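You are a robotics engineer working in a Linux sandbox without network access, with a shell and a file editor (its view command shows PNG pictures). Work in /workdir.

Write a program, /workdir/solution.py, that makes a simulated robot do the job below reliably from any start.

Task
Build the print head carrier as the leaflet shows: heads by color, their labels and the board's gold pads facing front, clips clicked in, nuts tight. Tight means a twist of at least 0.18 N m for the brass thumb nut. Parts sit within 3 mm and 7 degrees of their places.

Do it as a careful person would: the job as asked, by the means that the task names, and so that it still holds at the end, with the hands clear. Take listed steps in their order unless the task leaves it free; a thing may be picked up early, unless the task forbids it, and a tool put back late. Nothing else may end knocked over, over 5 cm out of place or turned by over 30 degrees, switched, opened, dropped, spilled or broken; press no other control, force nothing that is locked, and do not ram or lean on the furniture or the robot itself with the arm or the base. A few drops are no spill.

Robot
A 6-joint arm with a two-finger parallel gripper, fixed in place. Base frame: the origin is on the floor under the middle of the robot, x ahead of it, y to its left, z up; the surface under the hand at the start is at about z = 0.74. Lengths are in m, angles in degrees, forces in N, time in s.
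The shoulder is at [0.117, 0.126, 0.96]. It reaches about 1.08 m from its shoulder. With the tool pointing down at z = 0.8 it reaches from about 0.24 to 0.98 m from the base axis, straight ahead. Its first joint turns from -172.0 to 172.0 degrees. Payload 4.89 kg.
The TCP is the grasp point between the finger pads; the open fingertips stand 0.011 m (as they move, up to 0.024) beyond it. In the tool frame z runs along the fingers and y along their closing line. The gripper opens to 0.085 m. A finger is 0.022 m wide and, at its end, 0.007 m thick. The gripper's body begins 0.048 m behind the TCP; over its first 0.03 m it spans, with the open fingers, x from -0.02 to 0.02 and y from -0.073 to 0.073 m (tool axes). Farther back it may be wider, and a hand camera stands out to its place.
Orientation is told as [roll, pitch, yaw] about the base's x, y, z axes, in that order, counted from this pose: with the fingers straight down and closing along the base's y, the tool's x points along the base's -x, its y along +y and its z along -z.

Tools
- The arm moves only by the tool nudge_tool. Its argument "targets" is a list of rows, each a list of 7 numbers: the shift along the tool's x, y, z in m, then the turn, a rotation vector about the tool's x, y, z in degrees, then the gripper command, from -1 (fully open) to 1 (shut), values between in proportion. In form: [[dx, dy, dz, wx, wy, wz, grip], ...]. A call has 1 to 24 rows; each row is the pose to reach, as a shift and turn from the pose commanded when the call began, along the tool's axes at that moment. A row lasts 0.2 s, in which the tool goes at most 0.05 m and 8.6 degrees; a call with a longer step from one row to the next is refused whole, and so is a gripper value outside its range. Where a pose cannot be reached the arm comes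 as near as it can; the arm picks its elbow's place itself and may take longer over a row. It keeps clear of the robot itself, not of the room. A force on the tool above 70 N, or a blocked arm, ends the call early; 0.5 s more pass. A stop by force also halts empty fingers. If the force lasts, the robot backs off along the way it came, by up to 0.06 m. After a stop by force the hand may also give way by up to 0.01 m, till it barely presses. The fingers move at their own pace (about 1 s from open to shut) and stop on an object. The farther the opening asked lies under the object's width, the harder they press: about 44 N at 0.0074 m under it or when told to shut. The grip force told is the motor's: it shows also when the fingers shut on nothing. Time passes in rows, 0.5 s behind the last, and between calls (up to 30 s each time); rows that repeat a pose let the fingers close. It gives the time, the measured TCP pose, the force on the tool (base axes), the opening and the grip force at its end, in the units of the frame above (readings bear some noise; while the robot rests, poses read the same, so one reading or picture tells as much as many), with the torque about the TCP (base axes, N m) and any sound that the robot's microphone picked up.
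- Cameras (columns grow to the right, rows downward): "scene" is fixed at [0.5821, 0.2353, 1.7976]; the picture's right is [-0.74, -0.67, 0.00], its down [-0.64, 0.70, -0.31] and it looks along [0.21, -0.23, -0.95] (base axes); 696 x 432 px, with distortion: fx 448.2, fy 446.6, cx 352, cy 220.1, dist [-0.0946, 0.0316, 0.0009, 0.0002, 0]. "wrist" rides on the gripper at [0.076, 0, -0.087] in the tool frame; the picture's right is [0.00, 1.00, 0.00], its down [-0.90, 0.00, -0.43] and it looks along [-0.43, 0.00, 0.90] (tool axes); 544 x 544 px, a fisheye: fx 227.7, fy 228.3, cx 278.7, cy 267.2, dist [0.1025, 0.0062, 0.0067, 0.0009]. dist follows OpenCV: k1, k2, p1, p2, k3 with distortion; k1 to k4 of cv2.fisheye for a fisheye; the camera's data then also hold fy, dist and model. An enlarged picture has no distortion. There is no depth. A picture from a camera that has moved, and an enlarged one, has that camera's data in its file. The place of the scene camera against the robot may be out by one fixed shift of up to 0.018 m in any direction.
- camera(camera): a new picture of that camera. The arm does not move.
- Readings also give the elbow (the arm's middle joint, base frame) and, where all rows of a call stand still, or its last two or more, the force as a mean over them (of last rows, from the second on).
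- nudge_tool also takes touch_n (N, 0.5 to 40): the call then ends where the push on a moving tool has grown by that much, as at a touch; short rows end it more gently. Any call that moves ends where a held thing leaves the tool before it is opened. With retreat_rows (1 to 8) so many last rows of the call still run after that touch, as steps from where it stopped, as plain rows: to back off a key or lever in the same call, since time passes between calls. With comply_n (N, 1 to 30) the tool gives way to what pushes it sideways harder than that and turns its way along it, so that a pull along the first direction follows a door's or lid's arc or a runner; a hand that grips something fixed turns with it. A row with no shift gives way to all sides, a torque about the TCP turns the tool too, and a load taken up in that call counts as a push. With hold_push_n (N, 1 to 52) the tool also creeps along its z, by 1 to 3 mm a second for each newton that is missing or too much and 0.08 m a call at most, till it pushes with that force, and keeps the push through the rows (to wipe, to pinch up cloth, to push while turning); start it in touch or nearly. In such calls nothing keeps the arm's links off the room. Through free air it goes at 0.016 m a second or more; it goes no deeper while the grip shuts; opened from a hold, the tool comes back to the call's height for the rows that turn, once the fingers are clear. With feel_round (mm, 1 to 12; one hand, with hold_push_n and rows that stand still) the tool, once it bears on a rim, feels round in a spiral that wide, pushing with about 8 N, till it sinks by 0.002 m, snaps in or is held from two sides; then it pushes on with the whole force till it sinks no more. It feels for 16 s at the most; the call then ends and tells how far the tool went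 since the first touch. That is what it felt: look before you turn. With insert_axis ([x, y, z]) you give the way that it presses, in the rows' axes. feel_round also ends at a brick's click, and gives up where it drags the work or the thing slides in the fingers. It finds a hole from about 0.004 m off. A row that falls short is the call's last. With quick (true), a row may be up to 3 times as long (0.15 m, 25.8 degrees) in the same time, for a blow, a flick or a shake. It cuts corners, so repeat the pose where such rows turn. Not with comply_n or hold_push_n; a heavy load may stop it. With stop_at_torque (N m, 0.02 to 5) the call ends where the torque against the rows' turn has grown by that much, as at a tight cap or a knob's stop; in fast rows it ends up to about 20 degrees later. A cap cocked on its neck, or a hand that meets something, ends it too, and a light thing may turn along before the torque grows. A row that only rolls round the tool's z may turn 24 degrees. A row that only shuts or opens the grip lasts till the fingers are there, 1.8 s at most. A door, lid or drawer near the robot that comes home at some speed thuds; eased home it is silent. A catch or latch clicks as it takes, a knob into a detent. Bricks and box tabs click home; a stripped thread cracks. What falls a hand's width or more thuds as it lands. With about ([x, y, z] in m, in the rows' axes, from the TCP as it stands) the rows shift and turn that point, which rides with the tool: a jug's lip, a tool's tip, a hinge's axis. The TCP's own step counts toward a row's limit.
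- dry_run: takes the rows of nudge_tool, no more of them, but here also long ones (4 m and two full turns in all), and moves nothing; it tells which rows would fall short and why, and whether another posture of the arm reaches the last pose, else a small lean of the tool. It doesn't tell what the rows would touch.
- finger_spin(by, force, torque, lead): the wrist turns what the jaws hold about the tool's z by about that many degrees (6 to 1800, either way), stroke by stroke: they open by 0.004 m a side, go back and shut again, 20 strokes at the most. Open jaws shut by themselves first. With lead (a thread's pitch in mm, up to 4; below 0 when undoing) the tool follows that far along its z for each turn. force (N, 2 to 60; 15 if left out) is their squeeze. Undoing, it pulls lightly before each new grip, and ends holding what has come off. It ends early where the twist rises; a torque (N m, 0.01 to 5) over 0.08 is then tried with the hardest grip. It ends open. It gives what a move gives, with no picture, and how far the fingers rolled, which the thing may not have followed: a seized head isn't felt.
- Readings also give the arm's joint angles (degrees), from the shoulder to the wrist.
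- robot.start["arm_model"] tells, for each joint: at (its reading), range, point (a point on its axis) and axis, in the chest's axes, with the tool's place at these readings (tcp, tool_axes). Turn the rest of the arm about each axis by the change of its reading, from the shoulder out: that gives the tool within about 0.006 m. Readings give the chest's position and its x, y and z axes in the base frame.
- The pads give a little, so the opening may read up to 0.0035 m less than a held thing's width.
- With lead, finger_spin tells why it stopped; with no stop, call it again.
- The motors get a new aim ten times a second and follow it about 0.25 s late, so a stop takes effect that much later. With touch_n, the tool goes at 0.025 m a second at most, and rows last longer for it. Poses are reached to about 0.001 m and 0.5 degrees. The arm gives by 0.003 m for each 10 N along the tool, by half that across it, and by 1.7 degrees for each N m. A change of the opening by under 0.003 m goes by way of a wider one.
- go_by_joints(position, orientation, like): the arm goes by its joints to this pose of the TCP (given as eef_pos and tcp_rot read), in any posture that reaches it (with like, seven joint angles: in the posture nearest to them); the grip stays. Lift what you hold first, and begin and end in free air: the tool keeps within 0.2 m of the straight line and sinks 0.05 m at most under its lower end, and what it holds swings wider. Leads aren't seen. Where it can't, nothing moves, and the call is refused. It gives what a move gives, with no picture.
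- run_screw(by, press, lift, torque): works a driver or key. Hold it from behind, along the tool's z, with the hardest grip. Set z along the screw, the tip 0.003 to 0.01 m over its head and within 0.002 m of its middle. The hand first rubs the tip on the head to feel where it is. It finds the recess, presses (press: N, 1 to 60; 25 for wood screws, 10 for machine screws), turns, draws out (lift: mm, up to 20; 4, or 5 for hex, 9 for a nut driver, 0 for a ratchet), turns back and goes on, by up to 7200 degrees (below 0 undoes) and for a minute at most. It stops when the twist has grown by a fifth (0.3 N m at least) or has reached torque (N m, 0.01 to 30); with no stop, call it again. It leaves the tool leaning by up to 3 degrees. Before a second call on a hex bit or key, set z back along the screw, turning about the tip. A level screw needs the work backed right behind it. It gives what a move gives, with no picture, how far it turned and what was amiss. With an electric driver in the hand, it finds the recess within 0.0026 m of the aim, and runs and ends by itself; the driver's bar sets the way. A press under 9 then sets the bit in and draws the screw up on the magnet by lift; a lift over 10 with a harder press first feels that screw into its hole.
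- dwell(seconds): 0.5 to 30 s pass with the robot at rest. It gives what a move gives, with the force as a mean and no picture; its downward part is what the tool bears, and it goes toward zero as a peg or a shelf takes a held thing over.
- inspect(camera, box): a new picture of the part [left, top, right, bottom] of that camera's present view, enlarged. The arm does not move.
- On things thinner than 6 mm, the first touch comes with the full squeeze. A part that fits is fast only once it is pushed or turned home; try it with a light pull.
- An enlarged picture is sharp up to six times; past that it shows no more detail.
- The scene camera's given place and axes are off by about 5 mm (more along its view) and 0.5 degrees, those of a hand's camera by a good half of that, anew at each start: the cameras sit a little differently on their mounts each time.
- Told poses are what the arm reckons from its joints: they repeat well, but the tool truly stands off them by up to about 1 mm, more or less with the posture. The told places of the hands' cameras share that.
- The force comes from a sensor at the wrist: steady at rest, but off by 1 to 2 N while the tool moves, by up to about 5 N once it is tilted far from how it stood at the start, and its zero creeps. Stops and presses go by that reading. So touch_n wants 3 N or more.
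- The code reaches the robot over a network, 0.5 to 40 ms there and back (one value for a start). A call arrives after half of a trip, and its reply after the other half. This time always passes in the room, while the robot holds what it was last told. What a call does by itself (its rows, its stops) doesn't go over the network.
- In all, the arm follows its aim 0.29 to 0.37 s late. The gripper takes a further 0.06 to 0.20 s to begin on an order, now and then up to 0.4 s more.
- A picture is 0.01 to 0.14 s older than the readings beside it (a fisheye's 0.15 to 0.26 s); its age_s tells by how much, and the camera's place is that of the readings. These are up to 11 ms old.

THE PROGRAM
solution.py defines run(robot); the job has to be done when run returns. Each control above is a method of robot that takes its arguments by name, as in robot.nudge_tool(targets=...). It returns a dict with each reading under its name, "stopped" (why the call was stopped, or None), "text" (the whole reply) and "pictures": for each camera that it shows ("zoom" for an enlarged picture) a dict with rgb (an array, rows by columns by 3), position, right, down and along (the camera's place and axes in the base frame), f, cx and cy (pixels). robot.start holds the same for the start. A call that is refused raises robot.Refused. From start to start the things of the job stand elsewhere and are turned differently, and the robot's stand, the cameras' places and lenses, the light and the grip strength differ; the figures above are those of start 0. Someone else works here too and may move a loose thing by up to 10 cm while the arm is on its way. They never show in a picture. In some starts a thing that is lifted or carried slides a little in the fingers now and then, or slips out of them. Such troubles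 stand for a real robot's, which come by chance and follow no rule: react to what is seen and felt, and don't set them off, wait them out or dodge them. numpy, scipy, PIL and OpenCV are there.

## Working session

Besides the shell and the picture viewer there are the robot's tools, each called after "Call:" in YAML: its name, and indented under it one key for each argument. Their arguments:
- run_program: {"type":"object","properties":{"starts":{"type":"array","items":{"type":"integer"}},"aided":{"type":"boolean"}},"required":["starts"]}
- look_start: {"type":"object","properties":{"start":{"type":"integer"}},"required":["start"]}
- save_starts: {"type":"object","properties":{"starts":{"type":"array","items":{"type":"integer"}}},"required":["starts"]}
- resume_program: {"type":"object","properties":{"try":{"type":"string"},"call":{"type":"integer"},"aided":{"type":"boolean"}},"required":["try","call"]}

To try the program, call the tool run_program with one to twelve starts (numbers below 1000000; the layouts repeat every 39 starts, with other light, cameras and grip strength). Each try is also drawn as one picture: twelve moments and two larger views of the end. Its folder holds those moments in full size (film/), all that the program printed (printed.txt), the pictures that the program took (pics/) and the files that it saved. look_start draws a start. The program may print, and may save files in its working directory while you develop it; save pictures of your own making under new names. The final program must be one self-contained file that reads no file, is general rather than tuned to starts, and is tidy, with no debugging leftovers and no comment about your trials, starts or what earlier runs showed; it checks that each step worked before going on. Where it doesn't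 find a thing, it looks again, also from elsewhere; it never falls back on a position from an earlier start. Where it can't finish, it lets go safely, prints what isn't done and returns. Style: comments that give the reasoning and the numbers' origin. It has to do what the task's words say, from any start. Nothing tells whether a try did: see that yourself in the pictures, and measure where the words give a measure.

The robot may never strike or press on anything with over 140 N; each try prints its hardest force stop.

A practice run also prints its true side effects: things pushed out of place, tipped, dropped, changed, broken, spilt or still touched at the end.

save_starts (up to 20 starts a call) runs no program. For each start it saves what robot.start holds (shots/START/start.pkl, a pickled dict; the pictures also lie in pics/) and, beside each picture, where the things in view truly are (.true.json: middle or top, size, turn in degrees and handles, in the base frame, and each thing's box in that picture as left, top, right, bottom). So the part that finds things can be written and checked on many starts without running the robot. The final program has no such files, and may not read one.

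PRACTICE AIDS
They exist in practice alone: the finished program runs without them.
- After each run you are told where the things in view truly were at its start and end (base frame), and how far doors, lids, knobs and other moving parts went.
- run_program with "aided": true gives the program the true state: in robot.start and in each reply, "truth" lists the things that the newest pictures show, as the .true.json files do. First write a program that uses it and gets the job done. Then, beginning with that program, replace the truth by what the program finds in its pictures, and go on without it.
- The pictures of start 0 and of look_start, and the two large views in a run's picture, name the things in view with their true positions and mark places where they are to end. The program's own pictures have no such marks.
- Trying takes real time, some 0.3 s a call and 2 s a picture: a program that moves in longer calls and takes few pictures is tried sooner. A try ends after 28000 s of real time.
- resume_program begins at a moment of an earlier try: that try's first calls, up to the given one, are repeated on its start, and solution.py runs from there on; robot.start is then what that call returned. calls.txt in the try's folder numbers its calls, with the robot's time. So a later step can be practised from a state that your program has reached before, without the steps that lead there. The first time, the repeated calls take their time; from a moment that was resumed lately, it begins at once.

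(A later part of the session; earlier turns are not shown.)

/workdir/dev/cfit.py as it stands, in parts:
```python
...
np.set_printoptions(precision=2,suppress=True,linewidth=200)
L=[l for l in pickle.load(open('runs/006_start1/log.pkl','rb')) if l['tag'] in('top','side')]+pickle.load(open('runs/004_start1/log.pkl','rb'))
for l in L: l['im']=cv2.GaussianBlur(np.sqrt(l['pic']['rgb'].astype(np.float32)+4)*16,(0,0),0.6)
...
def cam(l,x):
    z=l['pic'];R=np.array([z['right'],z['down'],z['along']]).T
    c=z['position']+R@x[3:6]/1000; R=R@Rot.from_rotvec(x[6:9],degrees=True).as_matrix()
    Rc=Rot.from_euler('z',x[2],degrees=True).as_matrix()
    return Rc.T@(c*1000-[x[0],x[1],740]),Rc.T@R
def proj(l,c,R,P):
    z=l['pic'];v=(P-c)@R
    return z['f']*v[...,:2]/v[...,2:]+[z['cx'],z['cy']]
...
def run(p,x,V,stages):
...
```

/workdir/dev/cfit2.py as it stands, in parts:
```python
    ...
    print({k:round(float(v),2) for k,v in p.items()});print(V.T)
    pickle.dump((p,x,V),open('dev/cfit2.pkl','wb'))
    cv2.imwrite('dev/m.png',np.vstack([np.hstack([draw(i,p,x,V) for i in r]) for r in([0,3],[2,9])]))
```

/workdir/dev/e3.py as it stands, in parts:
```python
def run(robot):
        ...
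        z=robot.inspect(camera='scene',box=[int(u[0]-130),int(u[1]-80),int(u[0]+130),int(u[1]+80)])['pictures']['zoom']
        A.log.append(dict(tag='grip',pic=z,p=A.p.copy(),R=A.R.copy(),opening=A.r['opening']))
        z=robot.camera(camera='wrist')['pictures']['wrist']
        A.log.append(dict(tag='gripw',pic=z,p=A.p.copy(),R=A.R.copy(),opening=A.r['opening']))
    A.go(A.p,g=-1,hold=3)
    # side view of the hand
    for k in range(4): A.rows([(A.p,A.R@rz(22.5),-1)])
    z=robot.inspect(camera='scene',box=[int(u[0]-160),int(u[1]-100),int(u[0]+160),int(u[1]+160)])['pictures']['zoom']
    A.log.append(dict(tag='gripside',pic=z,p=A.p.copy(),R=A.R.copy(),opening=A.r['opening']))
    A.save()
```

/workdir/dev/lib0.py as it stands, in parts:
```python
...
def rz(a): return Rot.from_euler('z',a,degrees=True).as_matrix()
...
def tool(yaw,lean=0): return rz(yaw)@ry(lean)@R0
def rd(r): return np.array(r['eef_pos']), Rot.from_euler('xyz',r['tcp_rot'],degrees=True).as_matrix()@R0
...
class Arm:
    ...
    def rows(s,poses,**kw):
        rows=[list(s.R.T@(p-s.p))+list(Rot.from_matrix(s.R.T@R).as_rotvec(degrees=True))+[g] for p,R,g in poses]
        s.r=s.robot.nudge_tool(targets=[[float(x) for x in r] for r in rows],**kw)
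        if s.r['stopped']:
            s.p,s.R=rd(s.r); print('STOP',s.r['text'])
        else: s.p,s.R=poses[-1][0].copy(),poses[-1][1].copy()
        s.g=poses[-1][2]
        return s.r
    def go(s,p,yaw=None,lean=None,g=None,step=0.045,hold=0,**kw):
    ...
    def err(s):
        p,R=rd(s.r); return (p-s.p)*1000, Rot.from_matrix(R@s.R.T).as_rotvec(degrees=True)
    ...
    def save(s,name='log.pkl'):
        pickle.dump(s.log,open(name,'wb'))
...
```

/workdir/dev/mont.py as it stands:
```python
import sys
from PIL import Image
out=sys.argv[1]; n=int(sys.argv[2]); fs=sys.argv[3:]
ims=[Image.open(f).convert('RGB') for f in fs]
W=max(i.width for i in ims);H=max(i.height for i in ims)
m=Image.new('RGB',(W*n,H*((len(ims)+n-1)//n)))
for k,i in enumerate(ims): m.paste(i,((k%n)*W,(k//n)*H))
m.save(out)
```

View /workdir/dev/m.png

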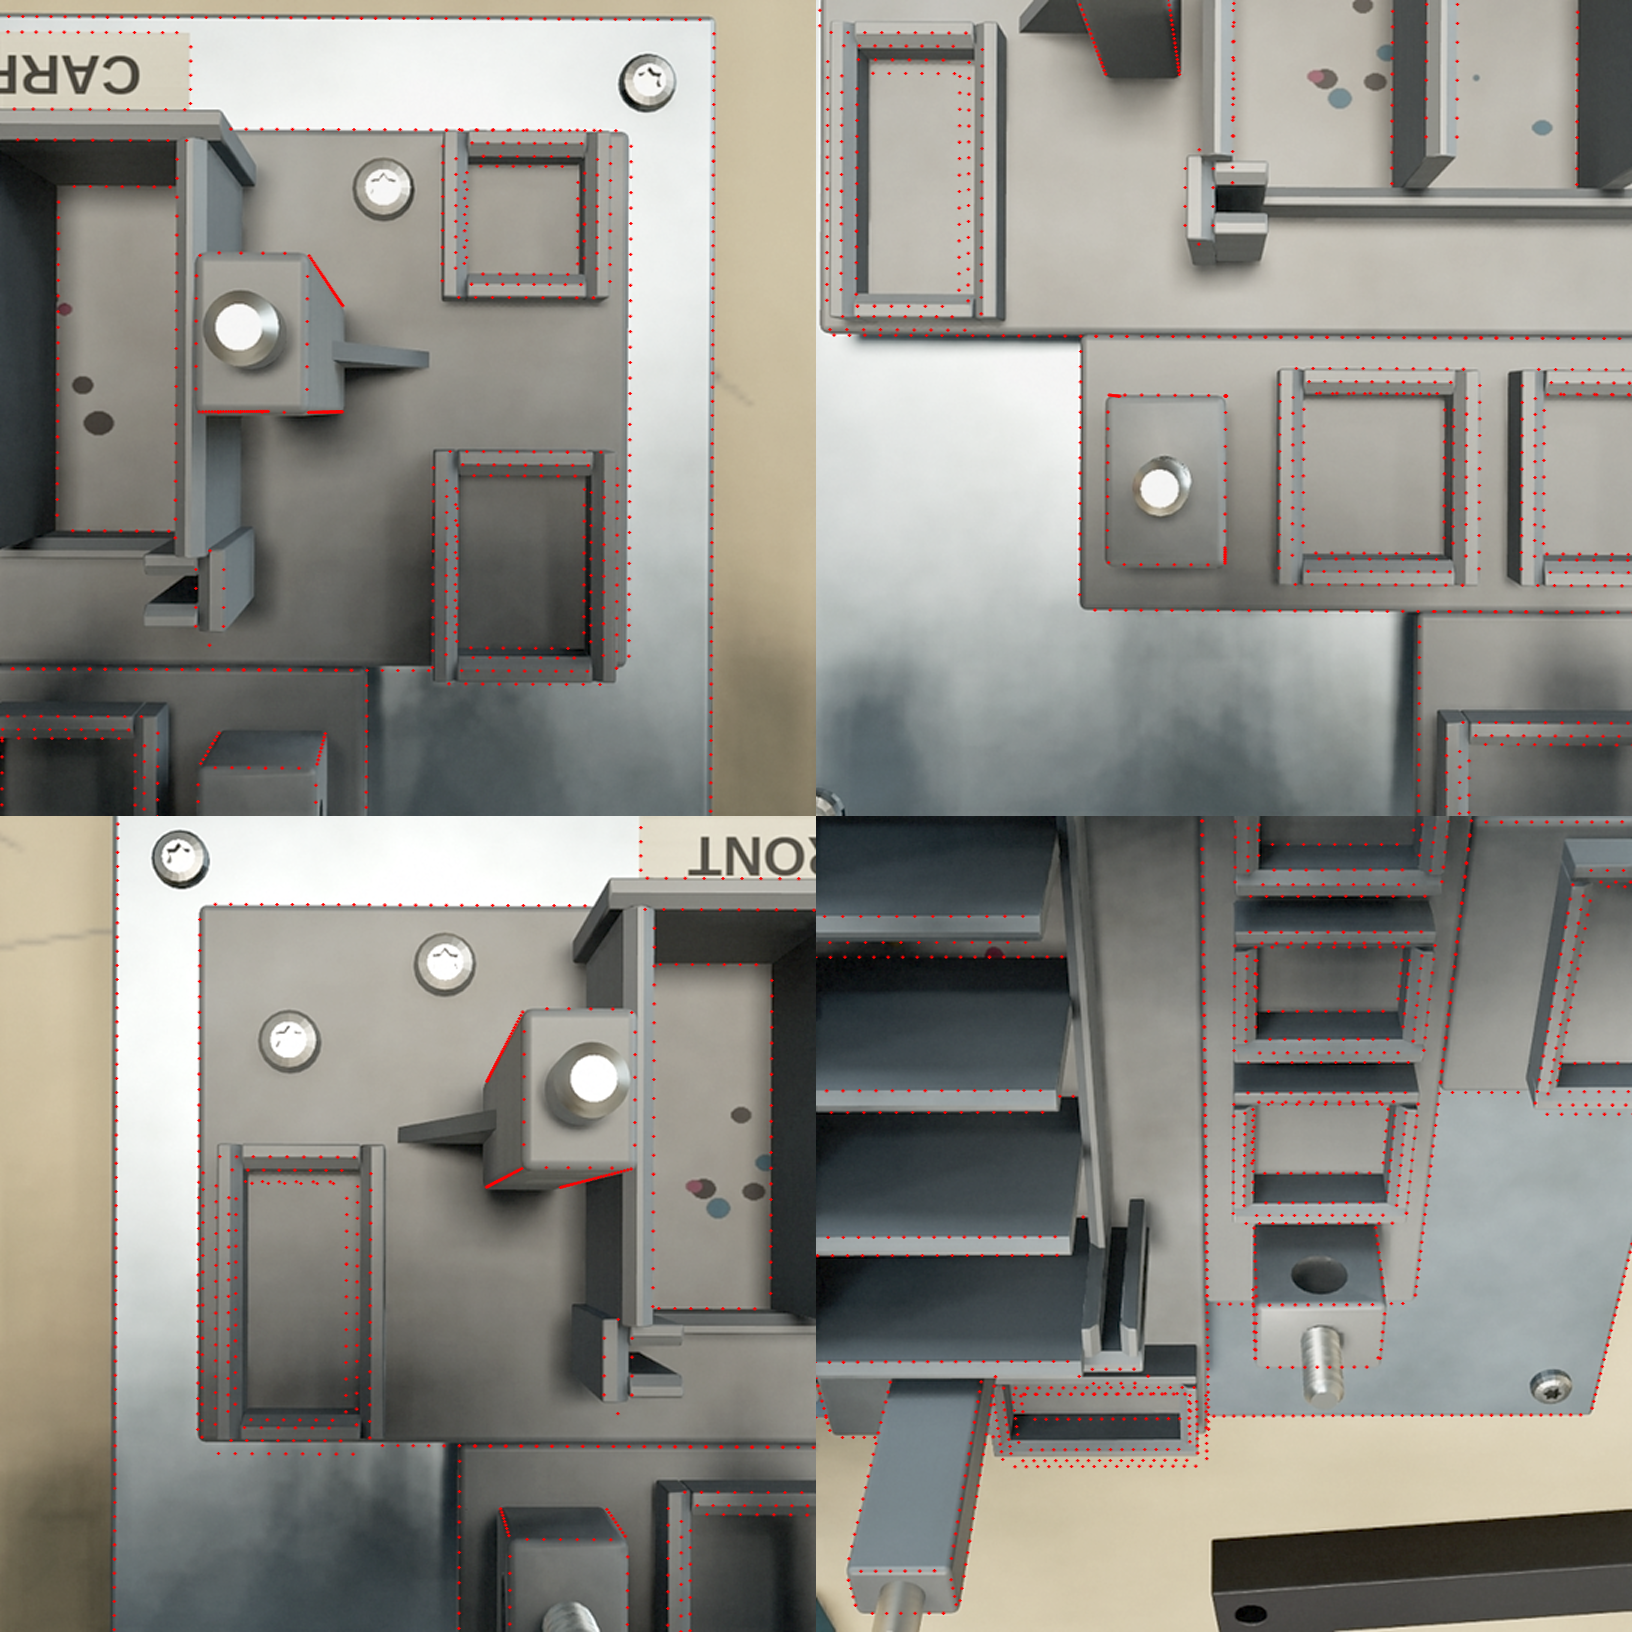

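```bash
cd /workdir; cat > dev/cfit3.py <<'EOF'
import sys; sys.path.insert(0,'dev')
import cfit,cfit2; from cfit import *
p,x,V=pickle.load(open('dev/cfit2.pkl','rb'))
p.update(cx=86,cy=-14.2,ay=63.8)
p,x,V=run(p,x,V,[(0.5,2),(0.4,2),(0.4,2)])
print({k:round(float(v),2) for k,v in p.items()})
pickle.dump((p,x,V),open('dev/cfit3.pkl','wb'))
def ortho(i,o,e1,e2,r1,r2,s=16):
    l=L[i];c,R=cam(l,x);c=c+V[i]
    u=np.arange(r1[0],r1[1],1/s); v=np.arange(r2[1],r2[0],-1/s)
    m=proj(l,c,R,np.array(o,float)+u[None,:,None]*np.array(e1)+v[:,None,None]*np.array(e2)).astype(np.float32)
    im=cv2.remap(l['pic']['rgb'],m[...,0],m[...,1],cv2.INTER_CUBIC);im=(255*(im/255.)**0.65).astype(np.uint8)
    for k in range(r1[0],r1[1],2):
        if k%4==0: cv2.putText(im,str(k),(int((k-r1[0])*s)-8,12),0,0.4,(255,0,0),1)
        for j in range(r2[0],r2[1],2): cv2.circle(im,(int((k-r1[0])*s),int((r2[1]-j)*s)),1,(255,0,0),-1)
    for j in range(r2[0],r2[1],4): cv2.putText(im,str(j),(2,int((r2[1]-j)*s)+4),0,0.4,(255,0,0),1)
    return im[...,::-1]
X,Y,Z=np.eye(3)
ims=[ortho(3,(0,0,57),X,Y,(34,58),(-20,4)),ortho(2,(0,0,57),X,Y,(34,58),(-20,4)),ortho(3,(0,0,25),X,Y,(14,38),(-20,4)),ortho(9,(42.5,0,0),Y,Z,(-20,4),(40,64)),
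 ortho(9,(54,0,0),Y,Z,(12,36),(40,64)),ortho(9,(47,0,0),Y,Z,(12,36),(24,48)),ortho(8,(-58,0,0),Y,Z,(-46,-22),(80,104)),ortho(6,(0,-34,0),X,Z,(46,70),(80,104))]
cv2.imwrite('dev/m.png',np.vstack([np.hstack(ims[:4]),np.hstack(ims[4:])]))
G=[l for l in pickle.load(open('runs/006_start1/log.pkl','rb')) if l['tag'] in('grip','gripside')]
def og(l,e1,r1,r2,s=2.6):
    z=l['pic'];R=np.array([z['right'],z['down'],z['along']]).T
    u=np.arange(r1[0],r1[1],1/s); v=np.arange(r2[0],r2[1],1/s)
    P=l['p']+(u[None,:,None]*l['R'][:,e1]+v[:,None,None]*l['R'][:,2])/1000
    w=(P-z['position'])@R;m=(z['f']*w[...,:2]/w[...,2:]+[z['cx'],z['cy']]).astype(np.float32)
    im=cv2.remap(z['rgb'],m[...,0],m[...,1],cv2.INTER_CUBIC);im=(255*(im/255.)**0.55).astype(np.uint8)
    for k in range(r1[0],r1[1],10):
        if k%20==0: cv2.putText(im,str(k),(int((k-r1[0])*s)-8,12),0,0.4,(255,0,0),1)
        for j in range(r2[0],r2[1],10): cv2.circle(im,(int((k-r1[0])*s),int((j-r2[0])*s)),1,(255,0,0),-1)
    for j in range(r2[0],r2[1],20): cv2.putText(im,str(j),(2,int((j-r2[0])*s)+4),0,0.4,(255,0,0),1)
    return im[...,::-1]
ims=[og(G[i],1,(-100,100),(-160,40)) for i in (0,2,3,4,5)]+[og(G[6],0,(-70,130),(-160,40))]
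cv2.imwrite('dev/m0.png',np.vstack([np.hstack(ims[:3]),np.hstack(ims[3:])]))
EOF
python3 dev/cfit3.py
```

```text
0.5 [809.11 115.23 -90.01  -0.66  -1.8    2.06   0.02   0.08  -0.14] 0.09202130732257949 [0.24 0.37 0.35]
0.4 [809.12 115.23 -90.02  -0.62  -1.85   2.11   0.02   0.07  -0.13] 0.08850808614268296 [0.25 0.36 0.34]
0.4 [809.12 115.23 -90.02  -0.6   -1.87   2.11   0.01   0.07  -0.13] 0.08818770302731306 [0.25 0.36 0.33]
{'px': 114.33, 'py': 83.4, 'pz': 6.9, 'dx': 99.92, 'dy0': -64.09, 'dy1': 6.11, 'dz': 24.83, 'd2x': 65.97, 'd2y': 41.67, 'd3x': 21.8, 'd3y': 75.59, 'wz': 33.43, 'e': 0.35, 't': 3.02, 'c': 1.4, 'cz': 1.44, 'bx': 28.01, 'by': 23.77, 'kx': 53.91, 'ky': 23.73, 'kw': 6.82, 'kd': 9.85, 'kz': 44.8, 'ax': 0.14, 'ay': 63.56, 'cx': 86.03, 'cy': -14.18, 'sx': -85.79, 'sy': -52.09, 'ex': -85.8, 'ey': -8.21, 'hp': 24.01, 'hy': -34.21, 'he': 0.34, 'ht': 3.01, 'hz': 58.7, 'ox': 57.96, 'oy': -34.27, 'ow': 4.75, 'od': 6.8, 'oz': 88.87, 'qx': 11.99, 'qw': 9.02, 'qz0': 36.73, 'qz1': 53.15, 'qy': -59.87, 'lx': 39.95, 'ly0': -81.23, 'ly1': -69.16, 'gx': 51.51, 'gy0': -12.5, 'gy1': -2.29, 'gz': 56.78, 'rz': 33.0, 'ry': -10.0}
```

View /workdir/dev/m.png

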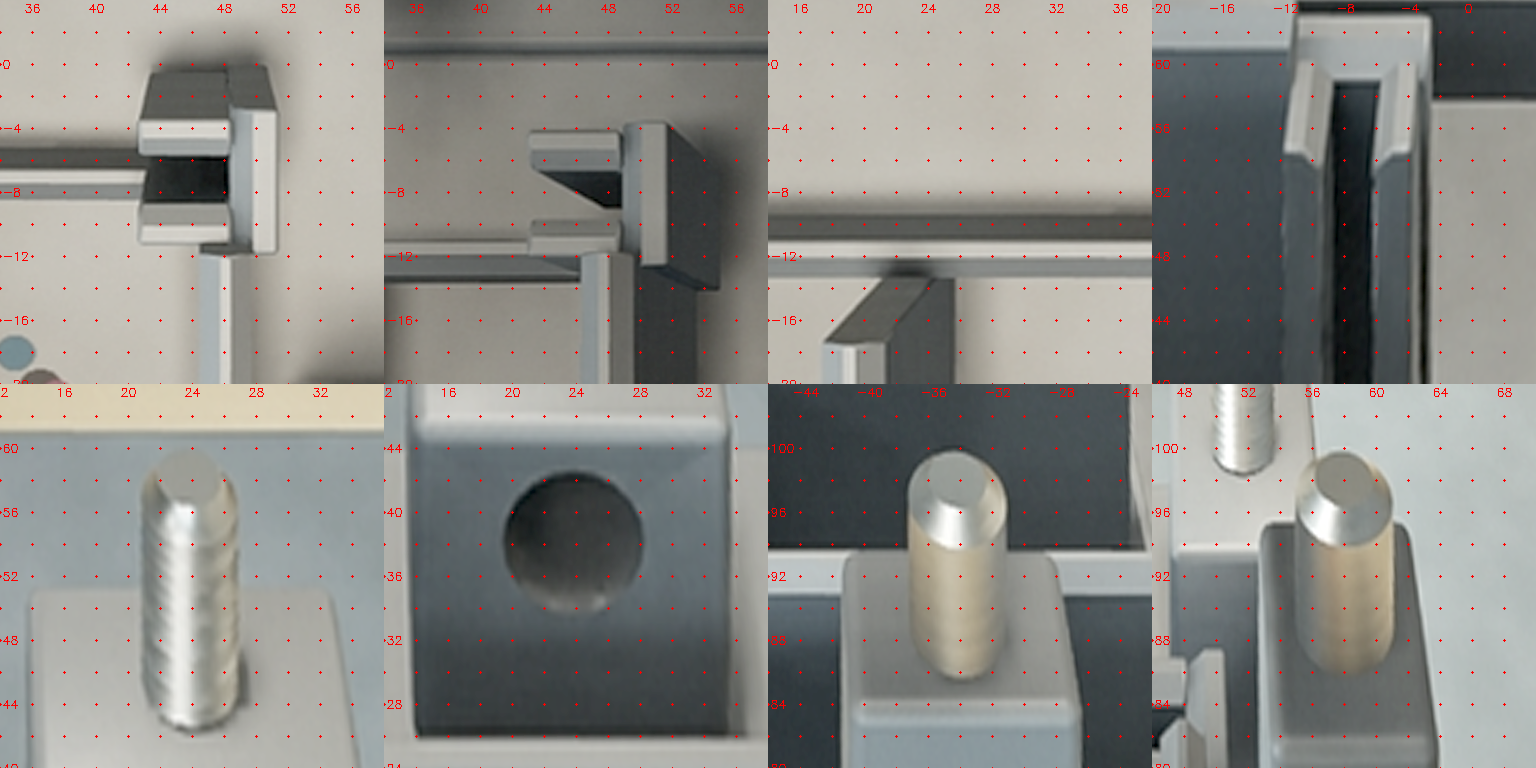

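View /workdir/dev/m0.png

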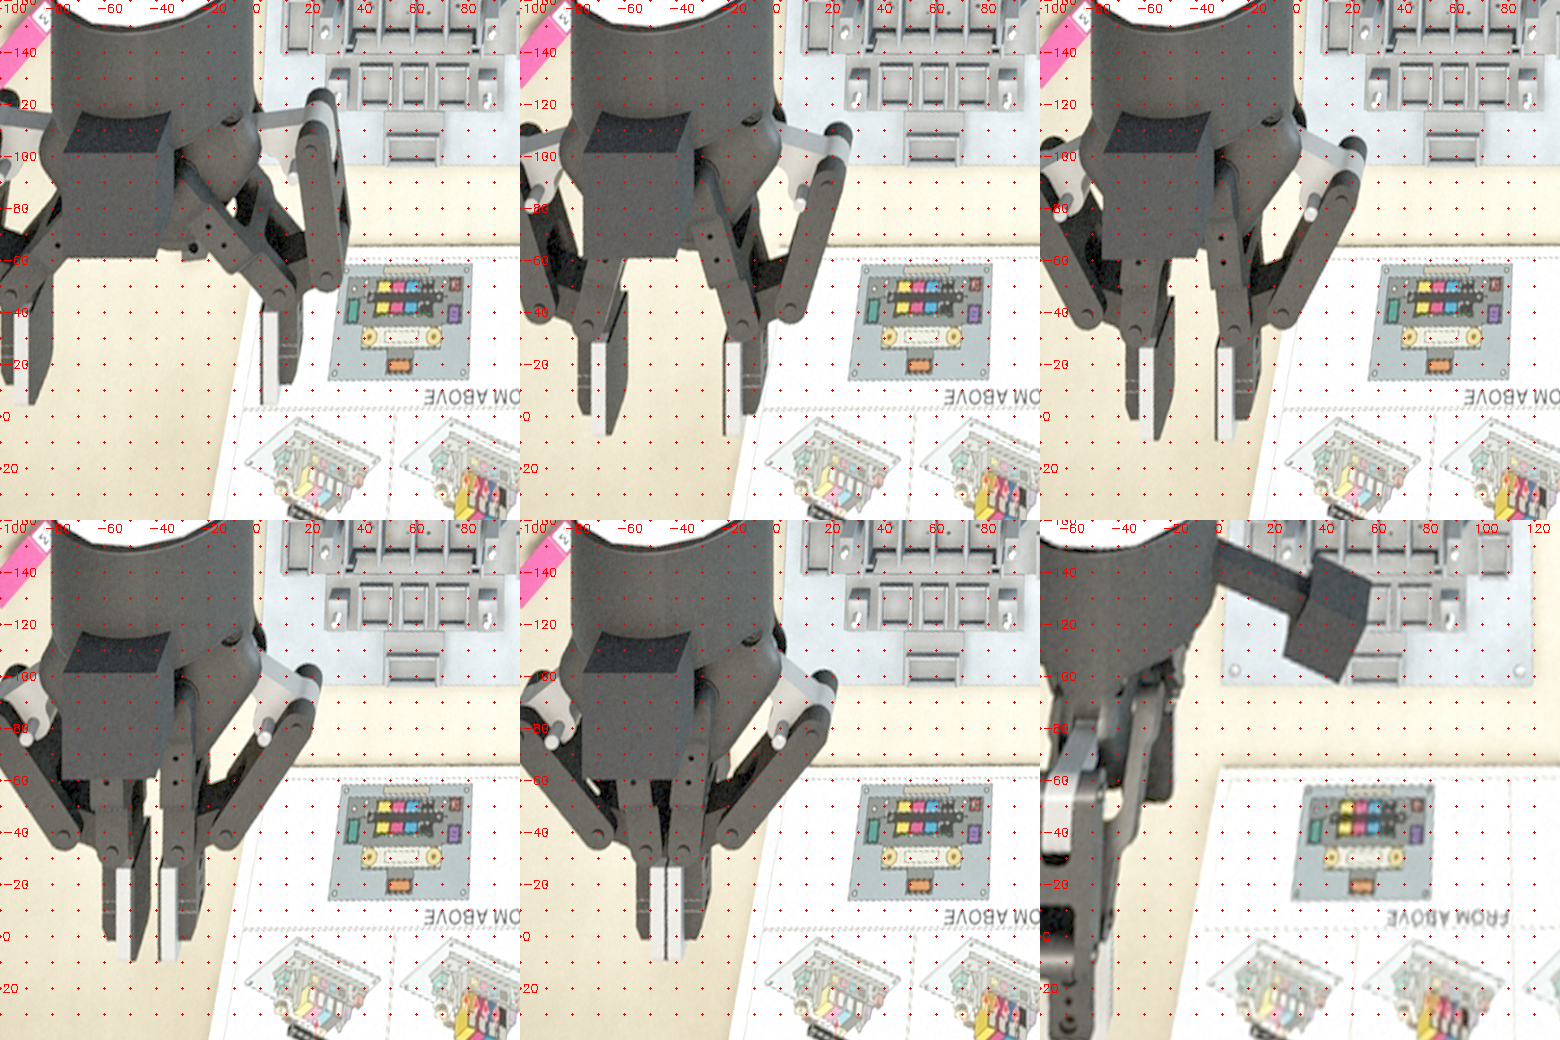

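```bash
cd /workdir; python3 - <<'EOF'
import pickle,numpy as np
np.set_printoptions(precision=4,suppress=True,linewidth=200)
from scipy.spatial.transform import Rotation as Rot
for f in ('runs/006_start1/log.pkl','runs/005_start5/log.pkl'):
  for l in pickle.load(open(f,'rb'))[::(1 if '006' in f else 4)]:
    z=l['pic']
    if l['tag'] in('grip','gripside'): continue
    R=np.array([z['right'],z['down'],z['along']]).T
    print(l['tag'],l['R'].T@(z['position']-l['p'])*1000,l['R'].T@z['along'],(l['read'][0]-l['p'])*1000 if 'read' in l else '', (l['read'][1].T@(z['position']-l['read'][0])*1000) if 'read' in l else '')
EOF
python3 dev/mont.py dev/m.png 3 $(ls runs/006_start1/pics/*wrist.png | tail -6)
```

```text
top [ 76.5276   0.5102 -85.8518] [-0.4306 -0.0011  0.9025] [-0.6125  0.1102  0.2345] [ 75.8731   0.6049 -85.9032]
top [ 76.4042   1.0297 -85.7999] [-0.4313 -0.0011  0.9022] [-0.4235  0.3297 -0.0655] [ 75.8987   0.9056 -86.173 ]
top [ 75.8767   0.4291 -85.8299] [-0.4309 -0.0009  0.9024] [ 0.2656 -0.2709 -0.2655] [ 76.2295   0.9055 -85.9543]
top [ 92.3041 -10.9498 -77.8836] [-0.4328 -0.001   0.9015] [-17.6825 -11.4498  -0.4655] [ 76.2433   0.7064 -86.1822]
top [ 95.7598 -45.8492 -76.3461] [-0.4396 -0.0026  0.8981] [-20.5635 -46.2492   0.2345] [ 76.2036   0.4576 -85.7903]
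side [ 97.9702 -45.9898 -89.2257] [-0.4364 -0.0035  0.8998] [-21.1253 -46.5898  -1.9711] [ 76.4535   0.4677 -86.1998]
side [ 97.4141 -46.0696 -89.9049] [-0.4358 -0.0038  0.9001] [-20.7639 -46.6696  -1.1711] [ 76.6039   0.4682 -86.0662]
side [ 97.2212 -45.6909 -89.2321] [-0.4363 -0.0038  0.8998] [-20.3035 -46.5909  -1.7711] [ 76.5494   0.7678 -86.2272]
side [ 32.2045 -21.0011 -72.7427] [-0.4323  0.0051  0.9017] [-20.8011 -46.8657  -1.5711] [ 77.0661   0.2342 -86.3903]
side [ 31.7601 -21.1398 -72.9341] [-0.432   0.005   0.9018] [-20.5398 -47.1454  -1.0711] [ 77.0206  -0.1672 -86.1739]
side [ 32.545  -21.0793 -72.6268] [-0.4323  0.0059  0.9017] [-20.6793 -46.2667  -1.6711] [ 76.8019   0.184  -86.2172]
side [121.4792  21.7793 -92.961 ] [-0.4258 -0.0101  0.9048] [-20.5793 -46.1761  -1.146 ] [ 76.1055   0.3014 -85.8138]
side [121.8057  21.4398 -92.7139] [-0.4305 -0.0073  0.9026] [-20.7398 -45.9548  -1.246 ] [ 76.1826   0.0989 -86.0969]
side [121.7446  21.4011 -92.6016] [-0.4305 -0.008   0.9026] [-20.4011 -46.1751  -1.646 ] [ 75.8362   0.0898 -86.3412]
side [ 81.0985  50.5184 -86.9577] [-0.4241 -0.0018  0.9056] [-20.3158 -46.5335  -0.646 ] [ 75.852   -0.2342 -86.2128]
side [ 80.6689  50.2838 -86.882 ] [-0.4245 -0.0022  0.9054] [-20.5763 -46.0122  -0.846 ] [ 75.8678  -0.3045 -86.418 ]
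side [ 80.825   50.7285 -86.4018] [-0.4239 -0.0026  0.9057] [-20.7377 -46.5325  -0.946 ] [ 76.0357  -0.2325 -85.883 ]
gripw [  85.6544  -46.6    -108.322 ] [-0.4384  0.0047  0.8988]  
gripw [  85.6544  -46.6    -108.322 ] [-0.4384  0.0047  0.8988]  
gripw [  85.6544  -46.6    -108.322 ] [-0.4384  0.0047  0.8988]  
gripw [  85.6544  -46.6    -108.322 ] [-0.4384  0.0047  0.8988]  
gripw [  85.6544  -46.6    -108.322 ] [-0.4384  0.0047  0.8988]  
gripw [  85.6544  -46.6    -108.322 ] [-0.4384  0.0047  0.8988]  
rod bearing [ 76.4985   0.7986 -86.2   ] [-0.4289  0.002   0.9034] [-0.2998 -0.375   0.1   ] [ 76.5303   0.2169 -85.9663]
oil felt [ 75.971    0.2684 -86.1   ] [-0.431   0.      0.9024] [-0.0282  0.1041 -0.2   ] [ 75.9034   0.3524 -86.3   ]
bearing cover [ 76.6258   0.4461 -86.6   ] [-0.4297  0.0038  0.903 ] [-0.5104  0.1337  0.3   ] [ 76.9695   0.3309 -86.2996]
contact board [ 75.9391   0.0463 -86.4   ] [-0.4289 -0.0017  0.9034] [0.1295 0.355  0.3   ] [ 75.8622  -0.2093 -85.8355]
brass thumb nut [ 75.972    0.6695 -86.3   ] [-0.4306 -0.0001  0.9026] [-0.3324  0.3533  0.2   ] [ 76.4523   0.7096 -86.1014]
encoder fork [ 75.3282  -0.0948 -86.1   ] [-0.4301 -0.0017  0.9028] [-0.4556  0.2029 -0.1   ] [ 75.566   -0.0171 -86.0683]
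line sensor [ 75.4783   0.2634 -86.6   ] [-0.4265  0.0011  0.9045] [-0.4968  0.4804  0.5   ] [ 76.5445   0.4448 -85.7004]
cable clamp [ 76.2634  -0.2278 -85.8   ] [-0.4332  0.0013  0.9013] [-0.1533  0.2676 -0.3   ] [ 76.0064   0.1946 -86.2328]
belt anchor [ 76.8417  -0.5152 -86.1   ] [-0.4335  0.0032  0.9012] [0.2778 0.4485 0.1   ] [ 76.6987   0.2863 -86.2683]
black print head [ 75.5245  -0.4904 -86.1   ] [-0.4288  0.0058  0.9033] [-0.3269 -0.2551 -0.3   ] [ 76.2405   0.172  -86.1343]
cyan print head [ 76.5212  -0.4432 -86.5   ] [-0.4299  0.0042  0.9029] [0.3062 0.3035 0.4   ] [ 76.9082   0.1823 -86.0999]
latch bar [ 76.5729  -0.1497 -86.    ] [-0.4331  0.0048  0.9013] [0.2356 0.0506 0.    ] [ 76.049    0.2422 -86.2657]
```

View /workdir/dev/m.png

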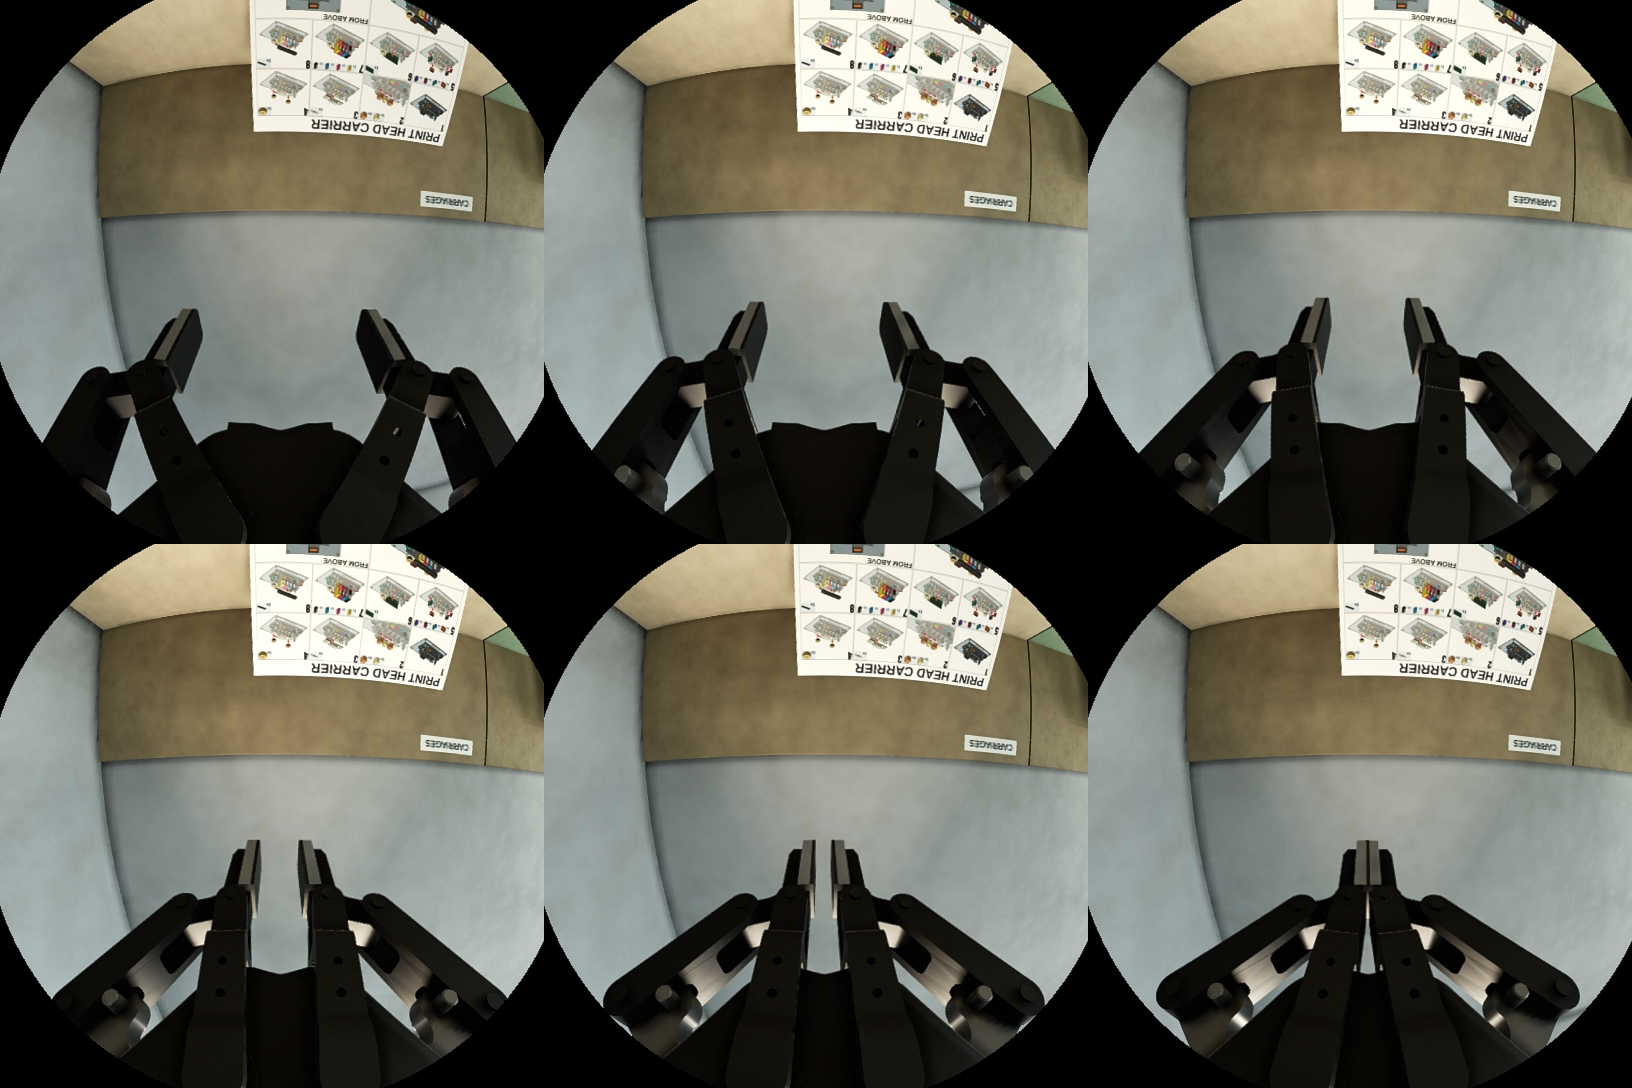

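```bash
cd /workdir
cat > dev/t1.py <<'EOF'
import sys; sys.path.insert(0,'dev')
import cfit,cfit2; from cfit import *
p,x,V=pickle.load(open('dev/cfit3.pkl','rb'))
np.set_printoptions(precision=2)
for i,l in enumerate(L):
    c,R=cam(l,x);Rc=Rot.from_euler('z',x[2],degrees=True).as_matrix()
    z=l['pic'];Rz=np.array([z['right'],z['down'],z['along']]).T
    M=np.array([[0,1,0],[-0.9027,0,-0.4303],[-0.4303,0,0.9027]]).T;m=np.array([0.0762,0.0005,-0.0862])
    tgt=Rc@(c+V[i])/1000+[x[0]/1000,x[1]/1000,0.74]
    d=(tgt[2]-0.77)/-z['along'][2]
    def pt(pp,RR): return (pp+RR@m+RR@M@[0,0,d]-(z['position']+Rz@[0,0,d]))*1000
    print(i,Rc@V[i],'read',pt(*l['read']),'cmd',pt(l['p'],l['R']) if i>16 or i<3 else '')
EOF
python3 dev/t1.py
cat > dev/e4.py <<'EOF'
def run(robot):
    A=Arm(robot)
    sc=robot.start['pictures']['scene']
    p=np.array([0.6,0.2,1.2]); d=sc['position']-p; d/=np.linalg.norm(d)
    lean=-np.degrees(np.arctan2(d[2],-d[0]))
    A.go(p,0,lean,hold=2);print(lean,A.err(),d)
    def pic(tag):
        pp,RR=rd(A.r)
        v=np.array([sc['right'],sc['down'],sc['along']])@(pp-RR[:,2]*0.05-sc['position'])
        u=sc['f']*v[:2]/v[2]+[sc['cx'],sc['cy']]
        z=robot.inspect(camera='scene',box=[int(u[0]-140),int(u[1]-90),int(u[0]+140),int(u[1]+90)])['pictures']['zoom']
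        A.log.append(dict(tag=tag,pic=z,p=pp,R=RR,opening=A.r['opening']))
    for k in range(4): A.rows([(A.p,A.R@rz(22.5),-1)])
    A.rows([(A.p,A.R,-1)]*3); pic('gripside')
    for k in range(4): A.rows([(A.p,A.R@rz(20.5),-1)])
    for g in (-1,-0.3,0.2,0.5,1):
        A.rows([(A.p,A.R,g)]*3); print(A.r['opening'],A.err()); pic('grip')
    A.rows([(A.p,A.R@rz(-20.5*k),1) for k in range(1,9)])
    A.go([0.5,0.2,1.0],0,0,hold=2);print(A.err())
    # repeatability and small steps
    for k in range(8):
        A.go(A.p+[0.0003,0,0]); print('step',A.err())
    for k in range(3):
        A.go(A.p); print('rest',A.err())
    r=robot.dry_run(targets=[[-0.5,0,0.2,0,0,0,1]]); print(r['text'])
    A.save()
EOF
cat dev/lib0.py dev/e4.py > solution.py
```

```text
0 [-0.89 -0.2   0.04] read [-0.23  0.38  0.41] cmd [0.38 0.19 0.17]
1 [-0.82 -0.18 -0.12] read [-0.15  0.08  0.15] cmd [ 0.15 -0.33  0.27]
2 [-0.72 -0.07  0.22] read [0.02 0.05 0.21] cmd [-0.25  0.24  0.47]
3 [ 0.05 -0.06  0.56] read [ 0.18  0.27 -0.  ] cmd 
4 [ 0.46 -0.01 -1.03] read [0.2  0.52 0.36] cmd 
5 [ 0.23 -0.04 -0.04] read [0.28 0.38 0.11] cmd 
6 [ 0.06 -0.27  0.15] read [0.2  0.44 0.11] cmd 
7 [0.74 0.75 0.29] read [0.41 0.16 0.11] cmd 
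8 [-0.23 -0.12 -0.33] read [ 0.28 -0.5  -0.3 ] cmd 
9 [ 0.18 -0.32 -0.2 ] read [ 0.7  -0.46 -0.05] cmd 
10 [0.02 0.09 0.34] read [ 0.51 -0.2  -0.2 ] cmd 
11 [0.22 0.49 0.51] read [-0.36  0.14  0.57] cmd 
12 [-0.06 -0.17  0.16] read [-0.63  0.25  0.3 ] cmd 
13 [0.17 0.52 0.19] read [-0.2  -0.05  0.  ] cmd 
14 [-0.07  0.14  0.54] read [-0.12 -0.25  0.14] cmd 
15 [-0.05 -0.13  0.06] read [-0.05 -0.22 -0.13] cmd 
16 [ 0.31 -0.26 -0.01] read [-0.07 -0.5   0.28] cmd 
17 [-0.03  0.   -0.03] read [0.17 0.52 0.12] cmd [0.27 0.12 0.52]
18 [ 0.1  -0.19  0.11] read [ 0.46  0.3  -0.08] cmd [ 0.66 -0.3   0.12]
19 [-0.39  0.02  0.05] read [-0.51  0.14  0.16] cmd [-0.53  0.08  0.14]
20 [ 0.08 -0.21  0.25] read [-0.07 -0.17  0.3 ] cmd [ 0.45 -0.46  0.82]
21 [ 0.32 -0.1   0.17] read [ 0.09 -0.31  0.2 ] cmd [ 0.54 -0.22  0.2 ]
22 [0.18 0.23 0.08] read [ 0.41  0.55 -0.06] cmd [ 0.71  0.62 -0.16]
23 [-0.01  0.11 -0.53] read [ 0.55 -0.15 -0.01] cmd [0.55 0.05 0.19]
24 [-0.09 -0.02 -0.21] read [ 0.57 -0.24  0.13] cmd [ 0.37 -0.84  0.43]
25 [ 0.23 -0.01  0.08] read [ 0.15 -0.54  0.05] cmd [-0.02 -0.71  0.09]
```

Call:
run_program:
  starts: [1]
  aided: true

```text
start 1: the program crashed; ended at 22 s after 23 calls; force stops 0; side effects: none; picture: runs/007_start1/film.png
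truly, at the start (base frame, m): rod bearing middle [0.661, 0.113, 0.75], turned -130.0 degrees; rod bearing middle [0.617, 0.119, 0.75], turned -171.0 degrees; oil felt middle [0.782, 0.528, 0.75], turned -118.0 degrees; bearing cover middle [0.635, 0.314, 0.749], turned -161.0 degrees; contact board middle [0.833, 0.337, 0.769], turned -66.0 degrees; brass thumb nut middle [0.732, 0.408, 0.748], turned -81.0 degrees; brass thumb nut middle [0.891, 0.512, 0.748], turned -118.0 degrees; encoder fork middle [0.968, -0.228, 0.753], turned -107.0 degrees; line sensor middle [0.703, 0.09, 0.754], turned 135.0 degrees; cable clamp middle [0.57, 0.103, 0.752], turned -173.0 degrees; belt anchor middle [0.716, -0.302, 0.751], turned 60.0 degrees; black print head middle [0.849, -0.107, 0.772], turned -66.0 degrees; cyan print head middle [0.701, -0.076, 0.772], turned 99.0 degrees; magenta print head middle [0.799, -0.167, 0.772], turned -132.0 degrees; yellow print head middle [0.676, -0.192, 0.772], turned -131.0 degrees; latch bar middle [0.882, -0.049, 0.747], turned -174.0 degrees
truly, at the end (base frame, m): rod bearing middle [0.617, 0.119, 0.75], turned -171.0 degrees; oil felt middle [0.782, 0.528, 0.75], turned -118.0 degrees; bearing cover middle [0.635, 0.314, 0.749], turned -161.0 degrees; contact board middle [0.833, 0.337, 0.769], turned -66.0 degrees; brass thumb nut middle [0.732, 0.408, 0.748], turned -81.0 degrees; brass thumb nut middle [0.891, 0.512, 0.748], turned -118.0 degrees; encoder fork middle [0.968, -0.228, 0.753], turned -107.0 degrees; line sensor middle [0.703, 0.09, 0.754], turned 135.0 degrees; cable clamp middle [0.57, 0.103, 0.752], turned -173.0 degrees; belt anchor middle [0.716, -0.302, 0.751], turned 60.0 degrees; black print head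 middle [0.849, -0.107, 0.772], turned -66.0 degrees; cyan print head middle [0.701, -0.076, 0.772], turned 99.0 degrees; magenta print head middle [0.799, -0.167, 0.772], turned -132.0 degrees; yellow print head middle [0.676, -0.192, 0.772], turned -131.0 degrees; latch bar middle [0.882, -0.049, 0.747], turned -174.0 degrees
-72.57917232287217 (array([-0.4,  0.1, -0.1]), array([ 0.1203,  0.0788, -0.0184])) [-0.2994  0.0006  0.9541]
0.0853 (array([-0.3, -0.1, -0.4]), array([-0.0755, -0.0556, -0.0121]))
0.0551 (array([-0.3, -0.1, -0.4]), array([-0.0755, -0.0556, -0.0121]))
0.0343 (array([-0.3, -0.1, -0.4]), array([-0.0755, -0.0556, -0.0121]))
0.0213 (array([-0.3, -0.1, -0.4]), array([-0.0755, -0.0556, -0.0121]))
0.0 (array([-0.3, -0.1, -0.4]), array([-0.0755, -0.0556, -0.0121]))
Traceback (most recent call last):
  File "solution.py", line 70, in run
    A.go([0.5,0.2,1.0],0,0,hold=2);print(A.err())
    ~~~~^^^^^^^^^^^^^^^^^^^^^^^^^^
  File "solution.py", line 30, in go
    s.rows(P[i:i+18],**kw)
    ~~~~~~^^^^^^^^^^^^^^^^
  File "solution.py", line 17, in rows
    s.r=s.robot.nudge_tool(targets=[[float(x) for x in r] for r in rows],**kw)
        ~~~~~~~~~~~~~~~~~~^^^^^^^^^^^^^^^^^^^^^^^^^^^^^^^^^^^^^^^^^^^^^^^^^^^^
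Refused: row 1 steps farther than a row can; nothing moved
```

```bash
cd /workdir; cat > dev/t2.py <<'EOF'
exec(open('dev/lib0.py').read())
import glob,json
fs=sorted(glob.glob('runs/007_start1/pics/*zoom.png'))
p=np.array([0.6,0.2,1.2]);R=tool(0,-72.579)
def og(f,RR,e1,r1,r2,s=3,off=(0,0)):
    z=json.load(open(f[:-3]+'json'));rgb=cv2.imread(f);C=np.array([z['right'],z['down'],z['along']]).T
    u=np.arange(r1[0],r1[1],1/s)+off[0]; v=np.arange(r2[0],r2[1],1/s)+off[1]
    P=p+(u[None,:,None]*RR[:,e1]+v[:,None,None]*RR[:,2])/1000
    w=(P-z['position'])@C;m=(z['f']*w[...,:2]/w[...,2:]+[z['cx'],z['cy']]).astype(np.float32)
    im=cv2.remap(rgb,m[...,0],m[...,1],cv2.INTER_CUBIC);im=(255*(im/255.)**0.55).astype(np.uint8)
    for k in range(r1[0],r1[1],10):
        if k%20==0: cv2.putText(im,str(k),(int((k-r1[0])*s)-8,12),0,0.4,(0,0,255),1)
        for j in range(r2[0],r2[1],10): cv2.circle(im,(int((k-r1[0])*s),int((j-r2[0])*s)),1,(0,0,255),-1)
    for j in range(r2[0],r2[1],20): cv2.putText(im,str(j),(2,int((j-r2[0])*s)+4),0,0.4,(0,0,255),1)
    return im
ims=[og(fs[0],R@rz(90),0,(-50,130),(-140,40))]+[og(f,R@rz(172),1,(-90,90),(-140,40)) for f in fs[1:]]
cv2.imwrite('dev/m.png',np.vstack([np.hstack(ims[:3]),np.hstack(ims[3:])]))
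EOF
python3 dev/t2.py
```

```text
(no output)
```

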